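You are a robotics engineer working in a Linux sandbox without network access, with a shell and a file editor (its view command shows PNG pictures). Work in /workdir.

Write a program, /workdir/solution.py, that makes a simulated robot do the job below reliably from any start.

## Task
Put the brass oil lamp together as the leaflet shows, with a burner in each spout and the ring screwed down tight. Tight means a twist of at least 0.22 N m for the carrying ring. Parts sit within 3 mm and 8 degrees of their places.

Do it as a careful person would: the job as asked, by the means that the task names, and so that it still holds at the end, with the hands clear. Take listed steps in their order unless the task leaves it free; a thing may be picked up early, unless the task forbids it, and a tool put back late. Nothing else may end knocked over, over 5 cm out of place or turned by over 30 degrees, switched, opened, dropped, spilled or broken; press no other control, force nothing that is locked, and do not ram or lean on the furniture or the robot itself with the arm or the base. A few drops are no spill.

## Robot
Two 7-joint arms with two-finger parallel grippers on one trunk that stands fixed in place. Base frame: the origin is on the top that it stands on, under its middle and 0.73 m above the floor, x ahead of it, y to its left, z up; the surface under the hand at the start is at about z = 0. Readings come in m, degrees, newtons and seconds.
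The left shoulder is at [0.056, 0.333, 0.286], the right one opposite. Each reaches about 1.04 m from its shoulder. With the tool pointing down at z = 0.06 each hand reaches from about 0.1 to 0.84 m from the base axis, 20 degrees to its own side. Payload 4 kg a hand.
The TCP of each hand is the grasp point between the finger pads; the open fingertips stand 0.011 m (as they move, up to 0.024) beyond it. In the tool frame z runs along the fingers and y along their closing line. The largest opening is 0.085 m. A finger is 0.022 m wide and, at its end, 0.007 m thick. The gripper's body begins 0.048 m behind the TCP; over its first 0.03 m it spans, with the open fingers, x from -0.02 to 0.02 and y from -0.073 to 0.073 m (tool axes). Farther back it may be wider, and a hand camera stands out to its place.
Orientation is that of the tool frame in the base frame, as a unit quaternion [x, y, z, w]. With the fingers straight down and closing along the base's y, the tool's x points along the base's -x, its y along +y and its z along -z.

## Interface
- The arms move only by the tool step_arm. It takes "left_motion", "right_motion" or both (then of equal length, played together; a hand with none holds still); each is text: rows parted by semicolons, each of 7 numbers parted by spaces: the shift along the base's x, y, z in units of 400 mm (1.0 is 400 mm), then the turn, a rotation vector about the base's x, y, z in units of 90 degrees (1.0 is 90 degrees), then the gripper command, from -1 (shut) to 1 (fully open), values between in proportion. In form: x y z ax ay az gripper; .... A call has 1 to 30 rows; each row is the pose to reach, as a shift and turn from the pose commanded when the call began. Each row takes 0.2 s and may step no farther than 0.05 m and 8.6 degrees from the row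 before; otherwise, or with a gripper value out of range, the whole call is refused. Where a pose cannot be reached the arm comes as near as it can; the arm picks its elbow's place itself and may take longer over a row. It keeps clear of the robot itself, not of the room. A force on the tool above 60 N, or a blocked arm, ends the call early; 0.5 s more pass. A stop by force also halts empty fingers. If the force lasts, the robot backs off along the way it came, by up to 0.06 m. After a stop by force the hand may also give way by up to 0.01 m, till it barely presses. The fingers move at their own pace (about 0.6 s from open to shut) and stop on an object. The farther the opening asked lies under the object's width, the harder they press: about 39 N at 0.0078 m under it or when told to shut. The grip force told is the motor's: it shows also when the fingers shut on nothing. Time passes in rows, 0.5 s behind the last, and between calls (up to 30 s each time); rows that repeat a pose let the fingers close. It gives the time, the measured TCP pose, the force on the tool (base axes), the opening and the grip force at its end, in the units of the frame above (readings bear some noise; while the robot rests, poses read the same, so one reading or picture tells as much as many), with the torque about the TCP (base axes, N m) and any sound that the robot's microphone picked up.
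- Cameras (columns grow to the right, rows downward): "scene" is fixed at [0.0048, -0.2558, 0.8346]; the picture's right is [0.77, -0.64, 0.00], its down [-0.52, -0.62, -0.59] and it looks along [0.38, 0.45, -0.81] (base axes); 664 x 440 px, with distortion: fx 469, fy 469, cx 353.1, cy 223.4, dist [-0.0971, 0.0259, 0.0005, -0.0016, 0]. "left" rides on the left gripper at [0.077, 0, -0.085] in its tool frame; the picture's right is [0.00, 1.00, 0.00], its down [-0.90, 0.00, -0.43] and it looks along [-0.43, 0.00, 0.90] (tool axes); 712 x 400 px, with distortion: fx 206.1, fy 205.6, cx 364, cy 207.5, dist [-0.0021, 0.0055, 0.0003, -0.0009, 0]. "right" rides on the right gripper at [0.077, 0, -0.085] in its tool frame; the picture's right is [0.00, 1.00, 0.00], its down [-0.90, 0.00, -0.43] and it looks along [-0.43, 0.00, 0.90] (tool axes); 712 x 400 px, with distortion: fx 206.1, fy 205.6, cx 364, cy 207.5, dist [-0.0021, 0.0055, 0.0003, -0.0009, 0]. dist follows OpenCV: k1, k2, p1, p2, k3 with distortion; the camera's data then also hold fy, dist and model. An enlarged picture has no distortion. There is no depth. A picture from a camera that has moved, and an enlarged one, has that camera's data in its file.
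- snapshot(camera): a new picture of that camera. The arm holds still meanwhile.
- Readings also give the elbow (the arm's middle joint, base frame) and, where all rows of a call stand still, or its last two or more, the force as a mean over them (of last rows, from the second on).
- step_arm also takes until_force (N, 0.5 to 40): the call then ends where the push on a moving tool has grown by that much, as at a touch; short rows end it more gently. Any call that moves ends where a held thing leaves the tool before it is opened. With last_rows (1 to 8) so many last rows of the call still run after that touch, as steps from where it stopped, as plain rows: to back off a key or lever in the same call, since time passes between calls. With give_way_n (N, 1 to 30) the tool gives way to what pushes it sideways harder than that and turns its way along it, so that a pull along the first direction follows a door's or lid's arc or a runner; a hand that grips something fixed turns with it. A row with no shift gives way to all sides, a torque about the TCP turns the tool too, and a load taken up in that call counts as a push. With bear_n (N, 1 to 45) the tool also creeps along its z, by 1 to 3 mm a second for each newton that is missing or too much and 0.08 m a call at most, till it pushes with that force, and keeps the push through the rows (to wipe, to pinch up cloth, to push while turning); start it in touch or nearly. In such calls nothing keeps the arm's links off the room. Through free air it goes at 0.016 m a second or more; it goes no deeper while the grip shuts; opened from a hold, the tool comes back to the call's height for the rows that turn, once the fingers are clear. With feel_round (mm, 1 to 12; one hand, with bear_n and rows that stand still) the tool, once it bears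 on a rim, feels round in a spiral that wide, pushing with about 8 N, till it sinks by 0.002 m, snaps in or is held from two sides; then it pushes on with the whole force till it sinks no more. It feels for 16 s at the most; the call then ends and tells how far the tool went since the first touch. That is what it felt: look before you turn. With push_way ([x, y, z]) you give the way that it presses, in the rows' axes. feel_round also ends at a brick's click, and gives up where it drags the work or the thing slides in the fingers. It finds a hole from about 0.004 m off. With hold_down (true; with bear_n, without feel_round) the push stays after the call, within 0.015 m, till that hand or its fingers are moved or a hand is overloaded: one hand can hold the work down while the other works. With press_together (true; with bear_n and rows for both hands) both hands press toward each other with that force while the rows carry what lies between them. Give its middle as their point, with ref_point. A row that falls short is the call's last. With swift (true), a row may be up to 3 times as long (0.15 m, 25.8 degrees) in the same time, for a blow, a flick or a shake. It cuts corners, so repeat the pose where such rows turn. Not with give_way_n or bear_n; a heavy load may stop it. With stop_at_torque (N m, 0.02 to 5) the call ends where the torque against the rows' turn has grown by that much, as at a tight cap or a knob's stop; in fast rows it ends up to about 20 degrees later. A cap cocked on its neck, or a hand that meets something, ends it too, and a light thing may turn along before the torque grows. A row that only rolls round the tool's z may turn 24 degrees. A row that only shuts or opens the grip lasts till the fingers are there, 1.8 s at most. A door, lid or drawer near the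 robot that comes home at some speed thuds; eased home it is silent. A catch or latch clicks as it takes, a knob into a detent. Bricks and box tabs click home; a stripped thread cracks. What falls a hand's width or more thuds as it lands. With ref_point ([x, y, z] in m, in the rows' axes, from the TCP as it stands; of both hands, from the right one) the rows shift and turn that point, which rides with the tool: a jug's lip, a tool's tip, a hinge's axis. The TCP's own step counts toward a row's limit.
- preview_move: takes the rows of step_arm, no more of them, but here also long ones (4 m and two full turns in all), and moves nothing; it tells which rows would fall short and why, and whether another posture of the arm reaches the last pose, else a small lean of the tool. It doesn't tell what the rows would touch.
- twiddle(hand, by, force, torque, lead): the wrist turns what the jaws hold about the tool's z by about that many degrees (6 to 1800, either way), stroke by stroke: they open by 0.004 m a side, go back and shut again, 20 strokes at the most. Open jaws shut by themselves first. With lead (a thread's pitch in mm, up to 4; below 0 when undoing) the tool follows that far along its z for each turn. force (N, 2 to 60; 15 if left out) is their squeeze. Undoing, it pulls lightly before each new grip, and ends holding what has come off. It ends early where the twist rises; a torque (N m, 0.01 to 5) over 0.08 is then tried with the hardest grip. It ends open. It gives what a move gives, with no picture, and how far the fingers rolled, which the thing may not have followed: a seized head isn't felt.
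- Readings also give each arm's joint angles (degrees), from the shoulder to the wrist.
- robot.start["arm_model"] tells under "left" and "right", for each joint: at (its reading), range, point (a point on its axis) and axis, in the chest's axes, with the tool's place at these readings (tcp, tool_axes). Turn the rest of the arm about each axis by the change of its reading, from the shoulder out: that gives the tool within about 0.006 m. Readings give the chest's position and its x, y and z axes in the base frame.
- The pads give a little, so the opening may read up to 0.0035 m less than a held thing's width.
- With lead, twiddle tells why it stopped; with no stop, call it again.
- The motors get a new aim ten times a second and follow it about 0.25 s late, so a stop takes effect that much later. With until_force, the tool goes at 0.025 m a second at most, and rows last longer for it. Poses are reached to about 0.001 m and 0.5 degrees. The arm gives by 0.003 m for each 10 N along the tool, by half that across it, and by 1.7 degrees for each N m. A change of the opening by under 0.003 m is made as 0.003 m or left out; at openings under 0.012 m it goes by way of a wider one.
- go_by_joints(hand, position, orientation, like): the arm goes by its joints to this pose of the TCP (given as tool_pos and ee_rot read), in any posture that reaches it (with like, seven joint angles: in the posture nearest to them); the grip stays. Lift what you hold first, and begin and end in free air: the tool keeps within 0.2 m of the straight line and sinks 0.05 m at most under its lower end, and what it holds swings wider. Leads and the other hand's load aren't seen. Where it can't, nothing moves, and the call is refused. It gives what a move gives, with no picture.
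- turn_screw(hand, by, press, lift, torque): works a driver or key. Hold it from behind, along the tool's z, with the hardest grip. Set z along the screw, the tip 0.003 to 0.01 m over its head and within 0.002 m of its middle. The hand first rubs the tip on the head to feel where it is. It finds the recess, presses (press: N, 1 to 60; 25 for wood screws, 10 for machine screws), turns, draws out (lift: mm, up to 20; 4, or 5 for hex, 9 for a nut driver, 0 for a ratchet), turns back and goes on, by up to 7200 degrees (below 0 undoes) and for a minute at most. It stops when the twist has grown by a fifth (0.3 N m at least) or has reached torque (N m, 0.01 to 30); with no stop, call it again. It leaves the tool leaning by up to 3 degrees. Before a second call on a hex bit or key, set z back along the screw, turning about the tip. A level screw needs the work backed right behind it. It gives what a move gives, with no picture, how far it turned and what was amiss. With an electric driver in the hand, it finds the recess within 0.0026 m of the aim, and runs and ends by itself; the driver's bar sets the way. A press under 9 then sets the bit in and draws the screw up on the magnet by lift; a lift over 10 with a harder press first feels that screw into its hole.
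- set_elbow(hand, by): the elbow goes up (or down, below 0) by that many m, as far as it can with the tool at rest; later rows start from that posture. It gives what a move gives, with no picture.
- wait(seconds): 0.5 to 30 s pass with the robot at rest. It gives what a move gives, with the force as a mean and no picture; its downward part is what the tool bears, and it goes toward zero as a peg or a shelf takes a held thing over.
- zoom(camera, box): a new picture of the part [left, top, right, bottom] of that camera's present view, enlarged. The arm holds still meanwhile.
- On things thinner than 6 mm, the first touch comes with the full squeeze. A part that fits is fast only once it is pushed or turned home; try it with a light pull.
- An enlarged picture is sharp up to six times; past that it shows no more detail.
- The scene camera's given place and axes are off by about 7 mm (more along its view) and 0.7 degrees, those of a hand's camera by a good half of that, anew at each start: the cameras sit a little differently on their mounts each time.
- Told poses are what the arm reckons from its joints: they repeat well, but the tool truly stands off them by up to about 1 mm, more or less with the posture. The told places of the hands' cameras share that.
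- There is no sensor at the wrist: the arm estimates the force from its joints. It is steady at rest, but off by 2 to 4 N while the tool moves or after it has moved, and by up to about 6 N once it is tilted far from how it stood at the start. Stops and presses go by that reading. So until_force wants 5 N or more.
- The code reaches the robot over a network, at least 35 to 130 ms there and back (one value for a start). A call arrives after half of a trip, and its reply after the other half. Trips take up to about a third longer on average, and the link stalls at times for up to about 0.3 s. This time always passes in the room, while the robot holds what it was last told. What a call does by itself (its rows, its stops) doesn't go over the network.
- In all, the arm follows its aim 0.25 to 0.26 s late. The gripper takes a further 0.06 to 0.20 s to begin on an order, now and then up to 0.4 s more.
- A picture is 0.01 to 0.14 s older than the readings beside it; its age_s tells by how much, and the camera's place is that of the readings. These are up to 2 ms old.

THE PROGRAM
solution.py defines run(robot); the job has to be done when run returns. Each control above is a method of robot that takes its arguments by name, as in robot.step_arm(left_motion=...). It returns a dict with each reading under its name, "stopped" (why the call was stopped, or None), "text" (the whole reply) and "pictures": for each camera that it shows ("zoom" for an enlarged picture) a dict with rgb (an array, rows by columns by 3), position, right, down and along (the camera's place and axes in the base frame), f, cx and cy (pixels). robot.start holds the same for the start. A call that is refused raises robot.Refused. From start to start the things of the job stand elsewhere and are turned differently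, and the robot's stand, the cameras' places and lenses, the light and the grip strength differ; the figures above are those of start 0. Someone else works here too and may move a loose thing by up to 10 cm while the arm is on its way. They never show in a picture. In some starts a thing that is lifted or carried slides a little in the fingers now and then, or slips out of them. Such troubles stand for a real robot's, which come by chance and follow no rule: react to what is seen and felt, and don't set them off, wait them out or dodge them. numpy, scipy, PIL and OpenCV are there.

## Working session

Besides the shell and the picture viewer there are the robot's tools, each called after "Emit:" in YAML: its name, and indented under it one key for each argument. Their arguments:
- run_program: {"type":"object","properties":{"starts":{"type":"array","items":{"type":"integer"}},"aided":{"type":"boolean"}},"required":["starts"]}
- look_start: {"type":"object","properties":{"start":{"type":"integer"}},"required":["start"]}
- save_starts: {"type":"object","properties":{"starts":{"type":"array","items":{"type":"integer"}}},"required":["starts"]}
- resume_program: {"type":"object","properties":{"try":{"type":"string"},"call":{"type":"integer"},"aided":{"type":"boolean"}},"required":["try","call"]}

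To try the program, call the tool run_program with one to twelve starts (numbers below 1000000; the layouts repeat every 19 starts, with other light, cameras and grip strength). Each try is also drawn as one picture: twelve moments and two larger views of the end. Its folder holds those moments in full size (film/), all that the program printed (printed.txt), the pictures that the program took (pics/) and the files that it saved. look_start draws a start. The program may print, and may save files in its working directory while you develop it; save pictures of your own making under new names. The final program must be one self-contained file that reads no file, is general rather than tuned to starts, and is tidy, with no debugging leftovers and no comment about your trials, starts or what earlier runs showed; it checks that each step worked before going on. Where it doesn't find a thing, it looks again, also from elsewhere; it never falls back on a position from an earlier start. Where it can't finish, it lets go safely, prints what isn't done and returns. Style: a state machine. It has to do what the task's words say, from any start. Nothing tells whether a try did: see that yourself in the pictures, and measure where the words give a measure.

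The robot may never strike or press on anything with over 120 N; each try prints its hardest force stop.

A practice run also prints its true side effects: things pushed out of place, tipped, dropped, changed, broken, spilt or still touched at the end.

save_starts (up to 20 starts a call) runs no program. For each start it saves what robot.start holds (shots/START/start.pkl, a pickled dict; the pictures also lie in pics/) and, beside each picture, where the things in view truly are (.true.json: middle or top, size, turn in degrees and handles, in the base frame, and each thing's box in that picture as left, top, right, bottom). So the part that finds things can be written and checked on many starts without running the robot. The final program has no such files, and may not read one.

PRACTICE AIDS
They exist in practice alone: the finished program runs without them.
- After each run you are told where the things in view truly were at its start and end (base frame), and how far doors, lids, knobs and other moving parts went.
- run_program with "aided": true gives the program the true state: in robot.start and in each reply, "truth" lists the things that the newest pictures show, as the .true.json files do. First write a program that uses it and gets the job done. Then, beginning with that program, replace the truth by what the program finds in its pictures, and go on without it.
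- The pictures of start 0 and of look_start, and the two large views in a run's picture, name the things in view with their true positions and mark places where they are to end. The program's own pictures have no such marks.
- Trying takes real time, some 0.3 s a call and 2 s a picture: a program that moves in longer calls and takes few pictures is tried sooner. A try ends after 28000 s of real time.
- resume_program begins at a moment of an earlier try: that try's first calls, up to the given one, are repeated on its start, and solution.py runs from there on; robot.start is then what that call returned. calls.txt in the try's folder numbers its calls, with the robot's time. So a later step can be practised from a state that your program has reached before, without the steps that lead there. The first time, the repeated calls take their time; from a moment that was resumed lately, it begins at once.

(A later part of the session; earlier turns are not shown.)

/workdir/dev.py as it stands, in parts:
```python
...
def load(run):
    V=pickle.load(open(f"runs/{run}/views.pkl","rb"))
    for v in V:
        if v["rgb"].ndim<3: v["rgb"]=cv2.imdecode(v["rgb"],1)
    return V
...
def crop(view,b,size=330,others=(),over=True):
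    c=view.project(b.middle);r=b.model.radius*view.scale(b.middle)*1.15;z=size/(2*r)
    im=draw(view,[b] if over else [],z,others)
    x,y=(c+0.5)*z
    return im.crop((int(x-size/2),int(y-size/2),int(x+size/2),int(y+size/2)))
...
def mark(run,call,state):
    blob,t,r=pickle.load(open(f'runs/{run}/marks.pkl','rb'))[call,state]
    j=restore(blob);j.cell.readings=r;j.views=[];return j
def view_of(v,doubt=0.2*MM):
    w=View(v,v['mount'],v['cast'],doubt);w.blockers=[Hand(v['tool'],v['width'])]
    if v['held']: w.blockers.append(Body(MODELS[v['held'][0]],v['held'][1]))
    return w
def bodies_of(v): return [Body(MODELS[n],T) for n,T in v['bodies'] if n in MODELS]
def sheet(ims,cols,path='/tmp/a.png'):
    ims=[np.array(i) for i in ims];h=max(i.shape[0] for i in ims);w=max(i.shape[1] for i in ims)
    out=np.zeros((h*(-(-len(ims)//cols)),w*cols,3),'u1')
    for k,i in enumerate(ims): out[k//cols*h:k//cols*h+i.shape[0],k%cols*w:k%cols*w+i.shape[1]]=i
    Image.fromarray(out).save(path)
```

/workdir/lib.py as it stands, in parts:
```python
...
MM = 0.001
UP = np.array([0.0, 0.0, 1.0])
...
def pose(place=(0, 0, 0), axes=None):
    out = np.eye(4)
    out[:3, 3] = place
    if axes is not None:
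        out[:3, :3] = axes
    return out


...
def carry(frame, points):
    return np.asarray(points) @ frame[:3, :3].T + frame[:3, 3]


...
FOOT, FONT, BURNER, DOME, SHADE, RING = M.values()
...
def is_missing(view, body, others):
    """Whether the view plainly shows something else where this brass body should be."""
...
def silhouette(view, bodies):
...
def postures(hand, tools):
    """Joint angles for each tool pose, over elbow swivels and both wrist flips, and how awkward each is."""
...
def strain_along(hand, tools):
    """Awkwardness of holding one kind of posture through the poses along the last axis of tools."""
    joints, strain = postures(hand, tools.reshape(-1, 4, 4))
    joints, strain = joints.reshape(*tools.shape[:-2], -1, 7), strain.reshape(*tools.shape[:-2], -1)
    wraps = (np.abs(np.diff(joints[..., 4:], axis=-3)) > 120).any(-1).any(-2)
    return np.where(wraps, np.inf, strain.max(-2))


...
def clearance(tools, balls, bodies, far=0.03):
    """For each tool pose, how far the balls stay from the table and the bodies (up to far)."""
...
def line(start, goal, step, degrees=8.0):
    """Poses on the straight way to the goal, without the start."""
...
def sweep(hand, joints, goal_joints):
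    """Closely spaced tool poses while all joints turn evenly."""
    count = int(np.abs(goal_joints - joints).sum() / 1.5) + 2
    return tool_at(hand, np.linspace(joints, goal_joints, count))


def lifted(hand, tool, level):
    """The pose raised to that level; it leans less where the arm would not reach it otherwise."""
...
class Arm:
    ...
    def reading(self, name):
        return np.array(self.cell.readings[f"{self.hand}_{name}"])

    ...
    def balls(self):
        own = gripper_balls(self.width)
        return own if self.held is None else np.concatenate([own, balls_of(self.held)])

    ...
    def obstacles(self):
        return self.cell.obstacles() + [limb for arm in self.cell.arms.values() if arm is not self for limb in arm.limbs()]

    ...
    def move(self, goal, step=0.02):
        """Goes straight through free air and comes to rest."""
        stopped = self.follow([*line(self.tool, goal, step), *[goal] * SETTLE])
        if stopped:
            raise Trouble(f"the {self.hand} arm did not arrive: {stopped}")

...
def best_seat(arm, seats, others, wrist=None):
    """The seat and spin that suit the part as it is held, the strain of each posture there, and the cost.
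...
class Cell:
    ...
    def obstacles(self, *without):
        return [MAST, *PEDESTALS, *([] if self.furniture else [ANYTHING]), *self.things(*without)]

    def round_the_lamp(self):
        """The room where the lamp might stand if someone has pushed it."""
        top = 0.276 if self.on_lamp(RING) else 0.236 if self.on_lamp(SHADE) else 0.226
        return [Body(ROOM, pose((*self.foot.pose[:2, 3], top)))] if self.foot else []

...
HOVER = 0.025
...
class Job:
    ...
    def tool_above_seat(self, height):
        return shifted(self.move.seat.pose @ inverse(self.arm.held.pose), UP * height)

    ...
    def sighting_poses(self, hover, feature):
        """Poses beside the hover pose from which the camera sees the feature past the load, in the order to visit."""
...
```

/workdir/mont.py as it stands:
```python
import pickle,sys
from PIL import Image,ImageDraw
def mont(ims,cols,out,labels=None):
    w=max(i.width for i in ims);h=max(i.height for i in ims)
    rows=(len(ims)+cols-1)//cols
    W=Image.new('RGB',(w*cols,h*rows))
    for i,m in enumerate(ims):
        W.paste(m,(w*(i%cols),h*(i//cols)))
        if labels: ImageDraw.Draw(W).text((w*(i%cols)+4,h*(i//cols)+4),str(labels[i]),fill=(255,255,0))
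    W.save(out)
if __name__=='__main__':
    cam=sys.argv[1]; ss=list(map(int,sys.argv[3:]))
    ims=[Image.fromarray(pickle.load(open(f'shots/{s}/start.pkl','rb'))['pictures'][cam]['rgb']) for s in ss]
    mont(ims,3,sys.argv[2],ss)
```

```bash
cd /workdir; W=130 ./lg 029_start4 'travel|== PLAN|at grip|stopped: touch|  grip |refit|lamp \[|turned|== SCREW|lower|== RELEASE|== CHOOSE|== INSERT|== PICK' | cut -c1-150
```

```text
 0.0 0 0 == CLEAR
 18.1 10 6 == SURVEY
 43.9 34 29 calibrate left [-1.65 0.37 9.01] mm [-0.14 0.53 -0.36] deg [311.08 101.55 0.59] 0.9885679903730445
 82.6 67 59 calibrate right [-0.04 -2.22 -0.56] mm [-0.24 0.42 -0.3 ] deg [310.02 102.31 0.11] 0.9718490083173384
 82.6 78 59 found font [247.79 383.86 37.87] 0
 82.6 80 59 found shade holder [ 416.17 -232.39 20.17] 67
 82.6 82 59 found dome [419.04 309.25 36.81] 0
 82.6 84 59 found ring [ 284.95 -178.74 25.43] 96
 82.6 87 59 found burner [289.39 -59.11 25.98] 1
 82.6 90 59 found burner [105.34 -75.81 19.25] 1
 82.6 92 59 found burner [ 318.41 -256.29 19.58] 1
 82.6 94 59 found burner [203.66 -22.83 19.39] 2
 107.0 108 64 inspect font [(0.92)] [249.66 382.53 38.97] 0.1
 107.0 111 64 plan font True left 1.2 [310.02 102.31 100.11] 0
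 123.3 124 72 shut 0.0503 33.2 [ 0.9 -0.4 4.3] [ 0.66 -0.6 -0.69] mm [ 0.22 0.14 -0.11] deg
 125.9 128 74 in hand font 0.93 [-1.23 -0.36 -0.56] mm [ 0.17 0.09 -0.23] deg 0.0503
 125.9 128 74 == AIM
 125.9 128 74 seat cost 0.3 [310.02 102.31 100.11]
 136.1 144 81 in hand font 0.93 [-0.43 0.01 -0.3 ] mm [ 0.06 0.02 -0.02] deg 0.0503
 154.3 167 89 seated font 0.91 [ 0.36 0.11 -0.94] 0.2 deg
 162.6 174 97 inspect burner [(0.93)] [204.08 -22.67 18.03] 0.5
 162.6 176 97 plan burner True left 0.4 [328.07 37.06 124.83] 0
 178.9 188 107 shut 0.0156 32.9 [ 1.7 -1.3 1.6] [0.01 0.52 0.44] mm [ 0.08 0.04 -0.2 ] deg
 181.5 192 109 in hand burner 0.90 [-0.1 0.25 -0.05] mm [ 0.19 -0.02 0. ] deg 0.0156
 181.5 192 109 == AIM
 181.5 193 109 seat cost 0.2 [328.07 37.06 124.83]
 192.2 207 118 in hand burner 0.83 [-0.27 0.19 -0.15] mm [ 0.12 -0.1 0. ] deg 0.0156
 203.1 218 124 seated burner 0.94 [ 0.13 -0.08 -0.22] 0.1 deg
 211.9 227 132 inspect burner [(0.95)] [289.63 -58.54 23.11] 0.2
 211.9 229 132 plan burner True left 0.4 [374.89 119.44 124.96] 0
 227.6 241 142 shut 0.0151 33.0 [ 0.3 -1. 0.9] [-0.37 -0.57 -0.19] mm [-0.47 0.32 -0.02] deg
 230.1 245 144 in hand burner 0.93 [0.47 0.2 0.47] mm [ 0.09 0.27 -0. ] deg 0.0151
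 230.1 245 144 == AIM
 230.1 245 144 seat cost 0.1 [374.89 119.44 124.96]
 239.7 259 153 in hand burner 0.85 [-0.14 0.37 -0.02] mm [ 0.02 -0.18 0. ] deg 0.0151
 250.7 269 159 seated burner 0.84 [ 0.06 -0.13 -0.15] 0.1 deg
 261.8 279 164 inspect burner [(0.82), (0.82)] [ 318.48 -256.33 16.53] 0.3
 267.3 283 166 inspect burner [(0.82)] [ 318.63 -256.33 16.59] 0.3
 267.3 285 166 plan burner True right 3.2 [293.35 165.56 124.85] 0
 280.1 296 174 shut 0.0151 33.1 [ 1.9 -1.1 -0.4] [0.06 0.23 0.26] mm [-0.08 -0.09 0.09] deg
 282.7 300 176 slip? 0.74 0.82
 282.7 300 176 in hand burner 0.74 [0.04 0.69 0.24] mm [ 0.07 0.41 -0.03] deg 0.0151
 282.7 300 176 == AIM
 282.7 300 176 seat cost 0.6 [293.35 165.56 124.85]
 282.7 301 176 TROUBLE no free route for the right arm
 282.7 301 176 == RECOVER
 286.4 305 177 == SURVEY
 312.9 346 205 on lamp? font 0.95 [311.24 101.44 100.7 ] -75
 312.9 346 205 on lamp? burner 0.82 [328.57 37.52 124.53] -75
 312.9 346 205 on lamp? burner 0.82 [375.48 118.65 124.57] 15
 312.9 346 205 on lamp? burner 0.22 [293.64 165.66 124.5 ] 105
 312.9 347 205 on lamp? burner 0.34 [246.84 84.51 124.62] -165
 312.9 347 205 on lamp? dome 0.49 [311.5 102.1 145.34] -0
 312.9 348 205 == AIM
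 320.4 355 206 seat cost 0.3 [293.94 165.68 124.61]
 332.0 372 215 in hand burner 0.94 [ 0.11 -1.2 0.05] mm [ 0.09 0.19 -0.01] deg 0.0151
 342.0 382 220 seated burner 0.78 [ 0.08 0.35 -0.3 ] 0.0 deg
 352.2 391 228 inspect burner [(0.82)] [104.87 -75.33 16.62] 0.1
 352.2 393 228 plan burner True right 1.4 [246.57 84.58 124.3 ] 0
 366.1 404 238 shut 0.0151 32.9 [ 1.9 -1.1 0.6] [-0.29 -0.39 0.34] mm [-0.14 0.13 -0.18] deg
 368.7 408 240 slip? 0.69 0.77
 368.7 408 240 in hand burner 0.69 [ 0.05 -0.16 0.27] mm [-0.02 0.2 0. ] deg 0.0151
 368.7 408 240 == AIM
 368.7 408 240 seat cost 0.4 [246.57 84.58 124.3 ]
 378.8 422 249 in hand burner 0.77 [-0.37 0.83 -0.1 ] mm [-0.14 0.14 0.03] deg 0.0151
 389.7 435 255 seated burner 0.83 [ 0.6 0.04 -0.5 ] 0.0 deg
 402.8 445 262 inspect dome [(0.98)] [420.03 309.56 37.22] 0.1
 402.8 447 262 plan dome True left 0.1 [311.88 102.07 146.09] 0
 420.8 460 272 shut 0.024 33.1 [0.9 0.1 3.2] [ 0.14 0.73 -0.38] mm [-0.03 0.09 -0.01] deg
 423.4 464 274 in hand dome 0.98 [ 0.23 -0.44 0.12] mm [-0.06 -0.16 -0. ] deg 0.024
 423.4 464 274 == AIM
 423.4 464 274 seat cost 0.3 [311.88 102.07 146.09]
 432.0 477 281 in hand dome 0.98 [-0.38 0.2 -0.24] mm [ 0. -0.1 -0. ] deg 0.024
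 447.0 499 285 stopped: stopped in row 2 (left hand): it sank and bears again, or is held from two sides; the commanded pose is no
 447.0 499 285 felt 0.752505893657246 [-0.49 -0.3 ] ['the left tool went since the first touch: [0.0003, 0.0006, -0.0615]']
 452.1 507 289 seated dome 0.91 [-0.19 -0.41 0.19] 0.1 deg
 463.1 515 294 inspect shade holder [(0.89)] [ 416.08 -231.56 20.16] 66.9
 463.1 517 294 plan shade holder True right 2.8 [311.18 101.24 186.66] 0
 476.8 529 302 shut 0.002 26.5 [ 1.2 -1.2 -0.9] [ 0.11 -0.56 0.61] mm [ 0.01 0.23 -0.04] deg
 479.4 534 304 in hand shade holder 0.97 [-0.26 0.95 -0.36] mm [-0.1 -0.32 0. ] deg 0.002
 479.4 534 304 == AIM
 479.4 534 304 seat cost 0.5 [311.18 101.24 186.66]
 492.3 555 313 in hand shade holder 0.91 [-0.16 -0.08 -0.12] mm [0.2 0.06 0.02] deg 0.002
 505.2 574 320 seated shade holder 0.94 [ 0.27 0.26 -1. ] 0.2 deg
 514.8 584 328 inspect ring [(0.98)] [ 284.76 -179.25 24.61] 96.3
 514.8 592 328 plan ring False right 10.9 [ 420. -300. 0.] 0
 538.6 612 338 shut 0.0207 32.8 [ 0.8 -4. 2.5] [ 0.05 0.6 -0.02] mm [-0.08 -0.24 -0.04] deg
 541.2 617 340 in hand ring 0.92 [ 1.64 -0.07 -0.67] mm [-0.08 -0.07 0.01] deg 0.0207
 541.2 617 340 == AIM
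 541.2 617 340 seat cost 29.1 [ 420. -300. 0.]
 541.2 617 340 == SET_DOWN
 554.8 634 346 TROUBLE the ring had to be put down
 554.8 634 346 == RECOVER
 560.6 639 348 == SURVEY
 589.6 678 377 on lamp? font 0.96 [311.85 101.53 100.83] -76
 589.6 678 377 on lamp? burner 0.81 [328.05 37.51 124.4 ] -76
 589.6 678 377 on lamp? burner 0.80 [375.86 117.79 124.43] 14
 589.6 678 377 on lamp? burner 0.87 [295.45 165.67 124.49] 104
 589.6 679 377 on lamp? burner 0.84 [248. 85.21 124.71] -166
 589.6 679 377 on lamp? dome 0.91 [311.15 101.3 146.6 ] 0
 589.6 679 377 on lamp? shade holder 0.90 [311.11 101.4 186.39] -76
 589.6 686 377 on lamp? ring 0.12 [311.21 102.09 214.39] 11
 589.6 687 377 found ring [ 429.61 -307.47 9.77] 98
 608.5 700 382 inspect ring [(0.91)] [ 429.89 -307.46 8.63] 98.0
 608.5 701 382 plan ring False right 3.3 [ 420. -300. 0.] 0
 620.7 712 390 shut 0.044 32.6 [ 1.3 -1.6 -0.4] [0.38 0.61 0.66] mm [-0.22 0.11 0.04] deg
 623.3 716 392 in hand ring 0.87 [-0.49 0.34 -0.32] mm [0.5 0.02 0.74] deg 0.044
 623.3 716 392 == AIM
 623.3 717 392 seat cost 0.9 [ 420. -300. 0.]
 629.2 725 396 in hand ring 0.96 [ 2.21 -1.07 0.53] mm [ 0.1 -0.09 0.41] deg 0.044
 642.4 738 405 inspect ring [(0.94)] [ 419.55 -301.08 32.96] 0.1
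 642.4 739 405 plan ring True right 0.4 [311.38 101.77 210.33] 0
 656.1 751 413 shut 0.008 32.8 [ 1.6 -0.4 -0.1] [-0.91 -0.62 -0.16] mm [ 0.11 0.13 -0.18] deg
 658.9 756 415 in hand ring 0.93 [0.42 0.63 0.29] mm [-0.44 0.62 -0.07] deg 0.008
 658.9 756 415 == AIM
 658.9 756 415 seat cost 0.9 [311.38 101.77 210.33]
 669.5 777 422 in hand ring 0.91 [ 0.96 -0.36 0.59] mm [-0.09 1.07 -0.06] deg 0.008
 694.3 836 431 stopped: stopped in row 4 (right hand): the torque grew by the amount asked; the commanded pose is now the measured
 694.3 836 431 == TIGHTEN
 802.0 1091 472 stopped: stopped in row 25 (right hand): the torque grew by the amount asked; the commanded pose is now the measur
 802.0 1091 472 == TIGHTEN
 810.7 1106 477 == CHECK
 823.4 1117 484 on lamp? font 0.98 [310.39 102.18 100.57] -76
 823.4 1117 484 on lamp? burner 0.85 [326.53 37.65 124.45] -76
 823.4 1117 484 on lamp? burner 0.86 [374.1 118.11 124.25] 14
 823.4 1117 484 on lamp? burner 0.88 [293.73 166.41 124.11] 104
 823.4 1117 484 on lamp? burner 0.84 [246.35 85.58 124.83] -166
 823.4 1118 484 on lamp? dome 0.93 [309.38 101.86 146.39] -0
 823.4 1118 484 on lamp? shade holder 0.92 [309.69 102.14 186.17] -76
 823.4 1118 484 on lamp? ring 0.95 [310.21 102.22 210.44] 164
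```

```bash
cd /workdir; W=130 ./lg 029_start9 'travel|== PLAN|at grip|stopped: touch|  grip |refit|lamp \[|turned|== SCREW|lower|== RELEASE|== CHOOSE|== INSERT|== PICK|found|shut' | cut -c1-150
```

```text
 0.0 0 0 == CLEAR
 17.2 9 6 == SURVEY
 53.0 40 30 calibrate left [1.64 4.15 9.09] mm [0.36 0.46 0.27] deg [319.27 99.34 1.1 ] 0.961038961038961
 89.0 71 60 calibrate right [-0.36 2.41 -5.11] mm [ 0.49 -0.08 0.09] deg [318.68 99.25 1.11] 0.9392950391644909
 120.4 123 65 inspect font [(0.92)] [268.96 375.96 39.07] 0.2
 120.4 125 65 plan font True left 1.2 [318.68 99.25 101.11] 0
 139.0 141 75 in hand font 0.92 [ 0.75 -0.2 -0.31] mm [0.1 0.12 0.19] deg 0.0504
 139.0 141 75 == AIM
 139.0 141 75 seat cost 0.4 [318.68 99.25 101.11]
 148.8 156 82 in hand font 0.95 [-0.49 0.48 -0.51] mm [-0.04 0.32 0.03] deg 0.0504
 166.9 177 90 seated font 0.92 [ 0.37 0.43 -1.26] 0.3 deg
 175.3 184 98 inspect burner [(0.94)] [312.65 17.44 8.84] 90.6
 175.3 206 98 plan burner False left 3.3 [155.88 23.51 8.24] 91
 210.8 231 110 in hand burner 0.89 [0.57 0.3 0.13] mm [ 0.01 0.29 -0.05] deg 0.0151
 210.8 231 110 == AIM
 210.8 231 110 seat cost 1.1 [155.88 23.51 8.23]
 215.7 238 114 in hand burner 0.84 [0.04 0.21 0.02] mm [ 0.02 -0.21 -0.05] deg 0.0151
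 241.5 257 128 inspect burner [(0.95)] [163.54 38.59 8.38] 90.4
 241.5 266 128 plan burner True right 7.3 [344.39 37.95 125.49] 0
 278.7 294 142 slip? 0.74 0.86
 278.7 294 142 in hand burner 0.86 [-3.3 -0.22 5.53] mm [ 0.15 -0.44 0.22] deg 0.0151
 278.7 294 142 == AIM
 278.7 294 142 seat cost 0.9 [380.79 124.66 125.49]
 291.6 314 151 slip? 0.62 0.82
 291.6 314 151 in hand burner 0.82 [ 4.07 -0.98 -2.25] mm [ 0.4 -1.55 0.35] deg 0.0151
 302.5 326 156 seated burner 0.73 [ 0.22 -0.36 -0.46] 0.0 deg
 316.2 337 164 inspect burner [(0.85)] [149.71 -61.07 17.94] 0.2
 316.2 339 164 plan burner True left 2.0 [292.79 161.76 124.53] 0
 341.8 360 177 in hand burner 0.78 [0. 0.33 0.15] mm [ 0.1 0.16 -0.01] deg 0.0151
 341.8 360 177 == AIM
 341.8 360 177 seat cost 0.3 [292.79 161.76 124.53]
 352.0 376 186 in hand burner 0.86 [-0.22 0.16 0.01] mm [ 0.04 -0.21 -0. ] deg 0.0151
 362.7 386 192 seated burner 0.82 [-0.46 -0.16 -0.07] 0.1 deg
 371.7 394 200 inspect burner [(0.88)] [230.48 -58.89 23.81] 0.1
 371.7 396 200 plan burner True left 0.4 [257.64 74.71 124.87] 0
 390.7 412 212 in hand burner 0.79 [0.17 0.14 0.16] mm [0.05 0.03 0. ] deg 0.0151
 390.7 412 212 == AIM
 390.7 412 212 seat cost 0.1 [257.64 74.71 124.87]
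 399.6 426 221 in hand burner 0.77 [ 0.21 -0.61 0.16] mm [ 0.04 -0.19 -0. ] deg 0.0151
 410.2 437 227 seated burner 0.88 [ 0.38 -0.32 0.11] 0.0 deg
 426.0 449 233 inspect burner [(0.81), (0.8)] [ 321.19 -255.52 17.82] 0.2
 431.3 455 235 inspect burner [(0.81), (0.8)] [ 321.25 -255.61 17.99] 0.2
 431.3 457 235 plan burner True right 1.1 [344.29 38.19 125.06] 0
 447.9 470 245 in hand burner 0.86 [-0.66 0.14 -0.32] mm [ 0.16 0.14 -0.05] deg 0.0156
 447.9 470 245 == AIM
 447.9 470 245 seat cost 0.8 [344.29 38.19 125.06]
 458.3 486 254 in hand burner 0.85 [ 0.03 -0.72 0.13] mm [ 0.09 0.07 -0.03] deg 0.0151
 469.1 497 260 seated burner 0.82 [ 0.09 0.05 -0.11] 0.1 deg
 484.0 509 269 inspect dome [(0.97)] [416.18 309.13 37.21] 0.0
 484.0 511 269 plan dome True left 0.1 [318.56 99.39 147.23] 0
 499.1 526 279 in hand dome 0.98 [-0.47 0.85 -0.37] mm [ 0.3 -0.84 0. ] deg 0.0223
 499.1 526 279 == AIM
 499.1 526 279 seat cost 0.9 [318.56 99.39 147.23]
 508.1 542 286 in hand dome 0.94 [ 0.49 -0.52 0.07] mm [-0.05 0.18 -0. ] deg 0.0223
 527.7 585 290 stopped: stopped in row 2 (left hand): it sank and bears again, or is held from two sides; the commanded pose is no
 527.7 585 290 felt 0.9091398321486033 [0.77 0.64] ['the left tool went since the first touch: [0.001, 0.0008, -0.0614]']
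 532.6 593 294 seated dome 0.86 [0.88 0.52 0.28] 0.0 deg
 544.4 602 299 inspect shade holder [(0.91)] [ 416.58 -205.68 30.16] 7.1
 544.4 604 299 plan shade holder True right 3.1 [318.04 98.99 186.41] 0
 560.8 622 309 in hand shade holder 0.84 [-0.04 0.07 -0.33] mm [ 0.1 -0.55 -0.11] deg 0.0247
 560.8 622 309 == AIM
 560.8 622 309 seat cost 0.5 [318.04 98.99 186.41]
 569.9 639 316 in hand shade holder 0.75 [0.79 0.04 0.51] mm [ 0.06 0.61 -1.21] deg 0.0247
 583.6 658 324 seated shade holder 0.83 [ 0.26 -0.05 -0.66] 1.0 deg
 593.0 669 332 inspect ring [(0.96)] [ 373.36 -105.61 25.41] 98.0
 593.0 688 332 plan ring False right 1.6 [ 435.15 -327.27 12.29] 98
 627.2 716 344 in hand ring 0.90 [ 0.05 -0.86 -0.27] mm [ 0.22 0.18 -1.06] deg 0.0439
 627.2 716 344 == AIM
 627.2 716 344 seat cost 0.7 [ 435.14 -327.26 12.37]
 631.4 722 348 in hand ring 0.91 [-0.61 0.25 0.05] mm [-0.07 0.23 -0.3 ] deg 0.0439
 643.7 734 356 inspect ring [(0.93)] [ 444.18 -297.27 9.55] 97.9
 643.7 735 356 plan ring False right 2.9 [ 420. -300. 0.] 0
 659.1 751 366 in hand ring 0.93 [ 0.25 -0.51 0.05] mm [ 0.02 0.06 -0.38] deg 0.0439
 659.1 751 366 == AIM
 659.1 751 366 seat cost 1.0 [ 420. -300. 0.]
 667.0 763 370 in hand ring 0.95 [ 1.87 -0.09 0.13] mm [ 0.1 -0.12 -0.11] deg 0.0439
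 685.2 780 381 inspect ring [(0.91)] [ 420.43 -300.7 32.93] 0.1
 685.2 781 381 plan ring True right 0.4 [318.28 99.35 211.23] 0
 700.7 799 391 in hand ring 0.87 [0.11 1.01 0.11] mm [ 0.17 -0.04 0.03] deg 0.0079
 700.7 799 391 == AIM
 700.7 799 391 seat cost 1.2 [318.28 99.35 211.23]
 712.4 821 398 in hand ring 0.92 [ 0.34 -1.46 0.16] mm [ 0.09 0.52 -0.08] deg 0.0079
 743.5 904 407 stopped: stopped in row 27 (right hand): the torque grew by the amount asked; the commanded pose is now the measure
 743.5 904 407 == TIGHTEN
 764.6 959 422 stopped: stopped in row 7 (right hand): the torque grew by the amount asked; the commanded pose is now the measured
 764.6 959 422 == TIGHTEN
 777.9 1001 433 stopped: stopped in row 9 (right hand): the torque grew by the amount asked; the commanded pose is now the measure
 777.9 1001 433 == TIGHTEN
 830.9 1147 458 stopped: stopped in row 7 (right hand): the torque grew by the amount asked; the commanded pose is now the measure
 830.9 1147 458 == TIGHTEN
 874.7 1258 479 stopped: stopped in row 24 (right hand): the torque grew by the amount asked; the commanded pose is now the measur
 874.7 1258 479 == TIGHTEN
 883.0 1274 484 == CHECK
 895.6 1284 491 on lamp? font 0.94 [319.33 100.71 100.76] 22
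 895.6 1284 491 on lamp? burner 0.79 [380.31 125.45 124.42] 22
 895.6 1284 491 on lamp? burner 0.82 [294.28 162.13 124.47] 112
 895.6 1285 491 on lamp? burner 0.89 [258.38 75.07 124.43] -158
 895.6 1285 491 on lamp? burner 0.76 [344.36 38.84 124.52] -68
 895.6 1285 491 on lamp? dome 0.91 [319.09 100.36 146.03] 0
 895.6 1285 491 on lamp? shade holder 0.85 [318.84 100.11 186.5 ] -157
 895.6 1285 491 on lamp? ring 0.87 [318.73 100.27 210.74] -14
```

```bash
cd /workdir; cat > t1.py <<'E'
from dev import *
import lib
j=mark('029_start4',176,'AIM')
cell,arm=j.cell,j.arm
print(arm.tool, arm.reading('joint angles'))
seats=cell.seats(j.part.model)
seat,wanted,cost=best_seat(arm,seats,cell.obstacles())
j.move.seat=seat
hover=j.tool_above_seat(seat.entry+HOVER)
target=cell.mounted[0];mouth=seat.pose[:3,3]+UP*seat.entry
feature=carry(target.pose,target.model.sparse);feature=feature[np.linalg.norm(feature-mouth,axis=1)<0.018]
st=j.sighting_poses(hover,mouth+(feature-mouth)*1.5+UP*2*MM)
for s in st: print(s[:3,3]*1e3, s[:3,2], s[:3,0])
print(wanted)
goal=st[0];hand=arm.hand;joints=arm.reading('joint angles');start=arm.tool;balls=arm.balls();bodies=arm.obstacles();shunned=cell.round_the_lamp()
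ends = clearance(np.array([start, goal]), balls, bodies, 6 * MM) - 1.5 * MM
print(ends)
top = max(start[2, 3], goal[2, 3])
for level in (None, *(top + np.arange(0, 0.37, 0.04))):
    first, last = (end if level is None else lifted(hand, end, level) for end in (start, goal))
    rise, fall = line(start, first, 8 * MM), line(last, goal, 8 * MM)
    (leaving, arriving), _ = postures(hand, np.array([first, last]))
    leave = np.abs(leaving - joints)[:, 3:].sum(1) / 40 + np.minimum(strain_along(hand, rise[-1:]), 30)
    arrive = np.maximum(wanted, strain_along(hand, np.array([last, goal])))
    arrive = arrive + np.abs(arriving - leaving[leave.argmin()]).max(1) / 100
    across = sweep(hand, leaving[leave.argmin()], arriving[arrive.argmin()])
    print(level, 'shun',clearance(np.array([first, last]), balls, shunned), 'legs',[clearance(l,balls,bodies).min() for l in (rise,fall)], leave.min(),arrive.min(), clearance(across[::3], balls, bodies).min(), clearance(across[::3], balls, shunned).min(), leaving[leave.argmin()], arriving[arrive.argmin()])
E
python3 t1.py
```

```text
[[ 0.88  0.41 -0.23  0.32]
 [ 0.4  -0.91 -0.11 -0.25]
 [-0.26 -0.   -0.97  0.1 ]
 [ 0.    0.    0.    1.  ]] [ -1.9  28.8 -26.4 120.8  16.8  49.5 -11.5]
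[197.74 244.42 200.84] [-0.21 -0.15 -0.97] [ 0.8   0.55 -0.26]
[297.74 169.42 200.84] [-0.21 -0.15 -0.97] [ 0.8   0.55 -0.26]
[297.74 169.42 200.84] [-0.21 -0.15 -0.97] [ 0.8   0.55 -0.26]
[2.97 1.72 0.87 0.36 0.09 0.01 0.07 0.26 0.62 1.18 2.03  inf  inf 4.36 2.43 2.33  inf  inf 4.12 1.84 1.18 2.03]
[0. 0.]
None shun [ 0.03 -0.01] legs [np.float64(0.03), np.float64(0.03)] 0.27417013674965274 0.9716475886038152 -0.007873865047056474 -0.11198638347183465 [  2.45  27.3  -21.15 121.27  13.21  48.93  -8.31] [ 71.94  54.37  -0.01  41.32  -8.98  96.15 -37.61]
0.20084095311404299 shun [ 0.03 -0.01] legs [np.float64(0.03), np.float64(0.03)] 1.0377045015633477 1.118129108594647 -0.0020012535952501753 -0.063746047652108 [-22.66  21.34 -53.61 113.28  16.25  69.86 -14.57] [ 71.94  54.37  -0.01  41.32  -8.98  96.15 -37.61]
0.240840953114043 shun [ 0.03 -0.  ] legs [np.float64(0.03), np.float64(0.023777445341542996)] 1.3375255023553647 2.1784586052976813 0.0070374187641757775 -0.02251499139593144 [-28.2   18.76 -59.88 108.93  14.41  77.1  -13.14] [ 68.81  54.28 -11.51  34.73  -0.53 102.7  -42.21]
0.280840953114043 shun [0.03 0.01] legs [np.float64(0.03), np.float64(-0.002101602103711818)] 1.6481620600810538 1.5470920383275109 -0.0004338835309890751 0.01255635696436002 [-33.36  16.79 -65.72 103.98  12.98  84.28 -11.99] [ 74.12  47.47  -0.01  39.37  -4.76  98.87 -40.27]
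0.320840953114043 shun [0.03 0.03] legs [np.float64(0.03), np.float64(-0.013665596993931911)] 1.991577350191105 1.9922861093226347 -0.011225481715701716 0.03 [-37.46  15.32 -70.47  98.44  11.86  91.4  -11.05] [ 75.32  45.05  -0.01  36.46  -2.46 101.3  -41.38]
0.36084095311404296 shun [0.03 0.03] legs [np.float64(0.03), np.float64(-0.03225728088275724)] 2.7398442103723557 2.591614084185243 -0.03015195934451185 0.03 [-25.74   8.76 -51.7   92.27   6.33  97.23  -2.1 ] [ 76.58  43.44  -0.01  32.03   0.01 104.52 -42.22]
0.400840953114043 shun [0.03 0.03] legs [np.float64(0.03), np.float64(-0.005413181366195355)] 4.38485453158882 inf 0.0008170620374390453 0.03 [-26.12   8.21 -52.37  85.44   6.02 104.44  -1.62] [ 72.05  57.62  50.05   0.27 -62.23 133.47 -45.05]
0.440840953114043 shun [0.03 0.03] legs [np.float64(0.03), np.float64(-0.010771543730593969)] 5.846769762592302 inf 0.007963583962784251 0.03 [-39.23   6.47 -65.46  79.89   5.71 108.56  -0.92] [ 72.06  55.18  50.06   0.26 -62.76 135.85 -45.8 ]
0.480840953114043 shun [0.03 0.03] legs [np.float64(0.03), np.float64(-0.014576319888506419)] 5.0626349328766835 inf 0.006783040352101283 0.03 [ 74.55  -6.31  49.29  78.17   4.97 105.9    0.39] [ 72.06  52.89  50.06   0.26 -63.32 138.09 -46.57]
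0.520840953114043 shun [0.03 0.03] legs [np.float64(0.03), np.float64(-0.020949113624380823)] 33.67084318928708 inf 0.021911752046112218 0.03 [-28.68  16.77 -73.4   59.37  13.69 129.16 -14.13] [ 72.06  50.72  50.07   0.25 -63.91 140.2  -47.36]
0.560840953114043 shun [0.03 0.03] legs [np.float64(0.03), np.float64(-0.026651086967005286)] 34.12079999235999 inf 0.029896100259068567 0.03 [-17.14  17.2  -62.72  47.39  14.47 137.8  -12.29] [ 72.07  48.68  50.07   0.24 -64.54 142.18 -48.17]
```

```bash
cd /workdir; W=150 ./lg 029_start3 'travel|== PLAN|at grip|stopped: touch|refit|lamp \[|turned|== SCREW|== RELEASE|== INSERT|== PICK|shut|on lamp' | sed -n '14,200p' | cut -c1-140
```

```text
 110.7 122 60 inspect font [(0.92)] [249.2 414.45 24.57] 7.4
 110.7 125 60 grip font 52 cost 1.0 left gap [3.91 6. ] [-30. 1. 10. -0. 314. 345.] cover 0.98
 110.7 125 60 plan font True left 1.0 [336.76 121.95 100.6 ] 0
 132.6 143 71 in hand font 0.92 [-0.7 -0.37 -0.89] mm [-0.05 0.55 -0.08] deg 0.0504
 132.6 143 71 == AIM
 132.6 143 71 seat cost 0.5 [336.76 121.95 100.6 ]
 140.6 157 78 in hand font 0.93 [ 0.29 0.4 -0.39] mm [ 0.03 -0.13 -0.12] deg 0.0504
 147.6 164 81 lower 100.0 -> 100.3 [-0.31 0.19] [ 1.5 -0.8 -2.9] [ 0.09 0.07 -0.03]
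 153.1 171 82 lower 4.0 -> 3.4 [-0.39 0.13] [ 0.8 -1.4 -2.9] [ 0.09 -0.1 -0.11]
 154.9 173 83 lower -5.0 -> 0.1 [-0.11 0.7 ] [ 0.6 -1.4 -2.1] [ 0.1 -0.03 -0.18]
 158.7 177 86 seated font 0.96 [-0.34 0.76 -0.51] 0.2 deg
 158.7 177 86 == CHOOSE
 172.5 189 94 inspect burner [(0.53), (0.93)] [213.69 8.09 8.3 ] 90.3
 172.5 191 94 grip burner 16 cost 7.1 right gap [1.53 4.55] [ 72. 0. 2. 5. 90. 200.] cover 0.58
 172.5 191 94 plan burner True right 7.1 [404.06 112.6 124.67] 0
 198.8 213 107 in hand burner 0.91 [-0.15 0.79 -0.03] mm [-0.02 0.79 0.04] deg 0.015
 198.8 213 107 == AIM
 198.8 213 107 seat cost 0.9 [404.06 112.6 124.67]
 211.5 232 116 in hand burner 0.86 [ 0.65 -0.12 0.54] mm [0.04 0.34 0.07] deg 0.015
 218.8 239 119 lower -5.0 -> -0.4 [ 0.65 -0.1 ] [0.2 0.5 2.4] [-0.41 0.26 -0.24]
 223.0 243 122 seated burner 0.76 [ 0.21 0. -0.08] 0.1 deg
 223.0 243 122 == CHOOSE
 239.5 257 130 inspect burner [(0.88)] [335.23 -0.58 9.37] 90.1
 239.5 259 130 grip burner 16 cost 142.8 left gap [-17.81 4.66] [ 34. 1. 0. 6. 139. 162.] cover 0.33
 239.5 262 130 grip burner 16 cost 53.4 left gap [0.54 3.6 ] [-87. 0. 1. -6. 293. 337.] cover 0.34
 239.5 266 130 grip burner 16 cost 106.4 right gap [ 0.52 -2. ] [-87. 0. 4. 6. 288. 252.] cover 0.77
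 239.5 269 130 grip burner 16 cost 152.4 left gap [-21.7 6. ] [ 34. 1. 4. 5. 139. 183.] cover 0.74
 239.5 271 130 grip burner 16 cost 163.5 right gap [-24.79 6. ] [ 32. 1. 0. 5. 53. 225.] cover 0.36
 239.5 272 130 grip burner 16 cost 159.2 right gap [-23.27 6. ] [ 31. 1. 0. 5. 45. 217.] cover 0.37
 239.5 274 130 grip burner 16 cost 159.7 right gap [-24.05 6. ] [ 30. 1. 2. 4. 57. 176.] cover 0.56
 239.5 277 130 grip burner 16 cost 0.9 right gap [4.56 3.78] [-103. 0. 3. -4. 271. 83.] cover 0.80
 239.5 277 130 plan burner False right 0.9 [160.73 23.02 8.03] 90
 275.3 303 142 in hand burner 0.97 [ 0.04 -0.03 -0.04] mm [ 0.01 -0.05 0.02] deg 0.015
 275.3 303 142 == AIM
 275.3 303 142 seat cost 0.6 [160.72 23.02 8.05]
 281.6 312 146 in hand burner 0.97 [ 0.17 -0.15 -0.05] mm [ 0. -0.15 -0.02] deg 0.015
 286.6 317 149 lower -5.0 -> 0.4 [0.07 1.19] [ 1.2 -0.8 3. ] [ 0.25 -0.01 0.02]
 290.6 320 151 == CHOOSE
 299.1 329 159 inspect burner [(0.94)] [144.47 27.61 8.79] 89.8
 299.1 332 159 grip burner 16 cost 20.4 left gap [4.01 3.24] [-81. 0. 2. -4. 277. 263.] cover 0.55
 299.1 334 159 grip burner 16 cost 26.5 left gap [2.34 4.45] [-84. 0. 4. -6. 277. -5.] cover 0.81
 299.1 336 159 grip burner 16 cost 10.9 right gap [1.01 1.74] [-71. 0. 1. -2. 282. 293.] cover 0.43
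 299.1 336 159 plan burner True right 10.9 [327. 56.24 124.43] 0
 313.5 348 166 lost burner 0.0
 313.5 348 166 TROUBLE the burner is not where it was
 313.5 348 166 == RECOVER
 318.6 352 168 == SURVEY
 346.6 387 196 found burner [142.97 85. 8.52] 94
 346.6 387 196 == CHOOSE
 360.8 399 204 inspect burner [(0.94)] [143.64 84.45 8.96] 89.9
 360.8 401 204 grip burner 16 cost 17.8 left gap [4.14 4.25] [-82. 0. 2. -5. 131. 33.] cover 0.60
 360.8 403 204 grip burner 16 cost 17.0 left gap [2. 3.51] [ 81. 1. 3. -5. 307. 113.] cover 0.85
 360.8 405 204 grip burner 16 cost 74.6 left gap [1.27 1.02] [-59. 0. -1. 7. 113. 82.] cover 0.03
 360.8 407 204 grip burner 16 cost 141.5 left gap [-18.35 2.95] [ 46. 1. 3. 5. 285. 41.] cover 0.62
 360.8 408 204 grip burner 16 cost 103.3 right gap [-3.44 3.95] [ 68. 0. 2. -1. 289. 353.] cover 0.54
 360.8 410 204 grip burner 16 cost 68.3 left gap [-2.32 3.1 ] [ 66. 0. 2. -7. 288. 226.] cover 0.32
 360.8 411 204 grip burner 16 cost 87.3 left gap [-5.5 4.56] [-52. 0. 1. 5. 113. -14.] cover 0.37
 360.8 414 204 grip burner 16 cost 1.6 right gap [4.52 4.72] [-89. 1. 3. 0. 134. 112.] cover 0.99
 360.8 414 204 plan burner False right 1.6 [173.21 50.7 7.96] 90
 407.0 445 219 in hand burner 0.85 [-0.19 0.25 -0.05] mm [-0.01 -0.09 -0.06] deg 0.015
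 407.0 445 219 == AIM
 407.0 445 219 seat cost 0.2 [173.2 50.71 8.06]
 410.8 451 223 in hand burner 0.85 [-0.15 -0.01 -0.06] mm [ 0. -0.19 -0. ] deg 0.015
 415.7 455 226 lower -5.0 -> 0.3 [-0.86 0.89] [ 1.2 -0.6 2.5] [0.07 0.06 0. ]
 419.7 458 228 == CHOOSE
 430.8 468 236 inspect burner [(0.96)] [157.63 42.41 8.81] 90.2
 430.8 470 236 grip burner 16 cost 43.9 left gap [0.54 0.91] [ 57. 1. 1. 4. 297. 60.] cover 0.40
 430.8 472 236 grip burner 16 cost 53.1 left gap [ 1.19 -0.45] [ 59. 1. 2. 7. 297. 183.] cover 0.37
 430.8 473 236 grip burner 16 cost 61.8 left gap [ 2.17 -0.64] [-65. 0. 2. 7. 118. 54.] cover 0.29
 430.8 476 236 grip burner 16 cost 153.3 left gap [-20.01 1.21] [-48. 0. 0. 2. 102. 5.] cover 0.33
 430.8 477 236 grip burner 16 cost 73.0 right gap [1.23 0.87] [ 70. 0. 0. -2. 296. 309.] cover 0.22
 430.8 479 236 grip burner 16 cost 71.1 right gap [0.26 2.28] [-68. 1. 1. -5. 112. 361.] cover 0.31
 430.8 481 236 grip burner 16 cost 73.9 left gap [-2.9 3.26] [ 68. 0. 1. -2. 285. 135.] cover 0.35
 430.8 484 236 grip burner 16 cost 0.1 right gap [4.5 4.52] [ 91. 1. 3. -1. 311. 51.] cover 1.00
 430.8 484 236 plan burner False right 0.1 [174.47 48.92 8.08] 90
 461.9 507 248 in hand burner 0.91 [-0.45 -0.14 -0.15] mm [ 0.01 0.18 -0.02] deg 0.015
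 461.9 507 248 == AIM
 461.9 507 248 seat cost 0.1 [174.48 48.9 8.11]
 465.2 512 252 in hand burner 0.93 [-0.31 0.17 -0.04] mm [-0. 0.26 0.04] deg 0.015
 468.8 516 254 lower -5.0 -> 0.5 [0.1 0.12] [ 0.5 -0.5 2.9] [0.31 0.11 0.01]
 472.5 519 256 == CHOOSE
 479.5 527 264 inspect burner [(0.88)] [159.98 40.37 8.56] 89.8
 479.5 528 264 grip burner 16 cost 28.5 left gap [1. 1.13] [ 59. 1. 0. 4. 293. 402.] cover 0.26
 479.5 530 264 grip burner 16 cost 12.8 left gap [1.82 3.67] [-76. 0. 2. -5. 121. 312.] cover 0.61
 479.5 532 264 grip burner 16 cost 12.6 right gap [1.08 3.42] [ 73. 1. 1. -4. 299. 89.] cover 0.49
 479.5 534 264 plan burner True right 12.6 [328.11 55.73 124.79] 0
 501.4 554 276 in hand burner 0.80 [-0.2 0.07 0.37] mm [ 0.02 0.13 -0.05] deg 0.015
 501.4 554 276 == AIM
 501.4 554 276 seat cost 1.6 [345.77 187.55 124.66]
 501.4 555 276 TROUBLE no free route for the right arm
 501.4 555 276 == RECOVER
 505.1 560 277 == SURVEY
 533.2 611 305 == AIM
 540.3 619 306 seat cost 1.1 [345.64 187.49 124.69]
 555.4 646 316 slip? 0.45 0.63
 555.4 646 316 in hand burner 0.63 [-3.62 0.23 4.76] mm [ 0.11 -2.41 -0.43] deg 0.0147
 561.5 652 318 lower -5.0 -> 11.1 [-0.01 0.19] [ 0.9 -0.8 2.1] [-0.65 0.47 0.25]
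 561.5 652 318 TROUBLE the burner stuck above its seat
 561.5 652 318 == RECOVER
 564.0 655 319 == SURVEY
 594.8 709 347 == AIM
 602.1 716 348 seat cost 2.6 [345.63 187.52 124.61]
 617.1 740 358 slip? 0.61 0.67
 617.1 740 358 in hand burner 0.61 [-0.14 -0.56 -0.06] mm [ 0.04 -0.26 0.02] deg 0.0147
 624.2 747 361 lower -5.0 -> 10.9 [-0.06 -0.91] [1. 1.5 2. ] [-0.78 0.5 -0.16]
 624.2 747 361 TROUBLE the burner stuck above its seat
 624.2 747 361 == RECOVER
 626.1 749 362 == SURVEY
 666.2 816 392 == AIM
 677.5 825 393 seat cost 3.1 [345.98 187.52 124.33]
 677.5 825 393 == SET_DOWN
 684.0 833 394 TROUBLE a part slipped out of the right hand
 684.0 833 394 == RECOVER
 684.8 833 395 == SURVEY
 713.6 882 423 found burner None None
 713.6 882 423 == CHOOSE
 728.7 896 426 TROUBLE the ring has been moved
 728.7 896 426 == GIVE_UP
Not done: a burner is not on the lamp; a burner is not on the lamp; a burner is not on the lamp; a shade holder is not on the lamp; a ring i
```

```bash
cd /workdir; cat > t2.py <<'E'
from dev import *
V=load('029_start3')
v=V[-1];print(v['name'],v['time'],v['tool'][:3,3],v['rgb'].shape,v['f'])
w=view_of(v);B=bodies_of(v)
ring=[b for b in B if b.model is RING][0];print(ring.middle,[t for t in v['truth'] if 'ring' in t['name']])
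print(is_missing(w,ring,[b for b in B if b is not ring]))
a=crop(w,ring,400,over=False);b=crop(w,ring,400)
m=w.masks['brass'];w.rgb=np.dstack([m*255]*3);c=crop(w,ring,400)
sheet([a,b,c],3)
E
python3 t2.py
```

```text
CHOOSE 728.7 [ 0.17 -0.13  0.38] (398, 712, 3) 205.1
[ 0.28 -0.2   0.02] [{'name': 'carrying ring', 'centre': [0.283, -0.203, 0.017], 'size': [0.044, 0.021, 0.063], 'yaw': -168.0, 'tilt': 77, 'foot_top_z': [-0.001, 0.035]}]
True
```

View /tmp/a.png

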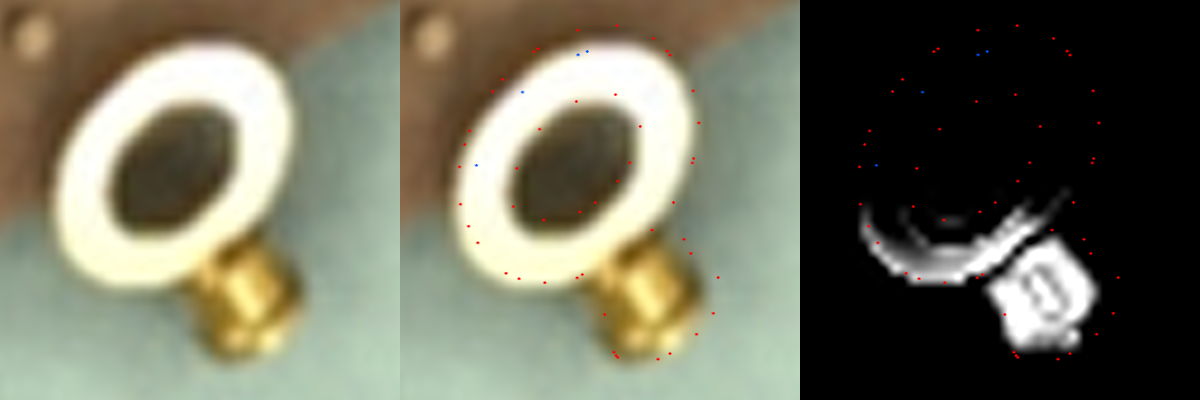

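```bash
cd /workdir; cat > t3.py <<'E'
from dev import *
out=[]
for run in ['029_start3','029_start4','029_start9','029_start15']:
    V=load(run)
    rows=[]
    for k,v in enumerate(V):
        sat=(v['rgb'].min(2)>=240)
        if sat.mean()<0.002: continue
        w=view_of(v);B=[b for b in bodies_of(v) if b.model.stuff=='brass']+[b for b in w.blockers if isinstance(b,Body)]
        s=cv2.dilate(silhouette(w,B),np.ones((15,15),'u1'))>0
        rows.append(((sat&~s).mean(),(sat&s&(w.masks['brass']<0.4)).mean(),k))
    print(run,len(V),len(rows),'outside',np.round(sorted([r[0] for r in rows])[::-1][:6],3),'inside',np.round(sorted([r[1] for r in rows])[::-1][:6],3))
    for key in (0,1):
        if rows: out.append(cv2.resize(V[max(rows,key=lambda r:r[key])[2]]['rgb'],(400,225)))
sheet(out,4)
E
python3 t3.py
```

```text
029_start3 132 4 outside [0.01 0.01 0.   0.  ] inside [0. 0. 0. 0.]
029_start4 148 1 outside [0.] inside [0.01]
029_start9 145 2 outside [0. 0.] inside [0.01 0.  ]
029_start15 139 2 outside [0. 0.] inside [0.01 0.01]
```

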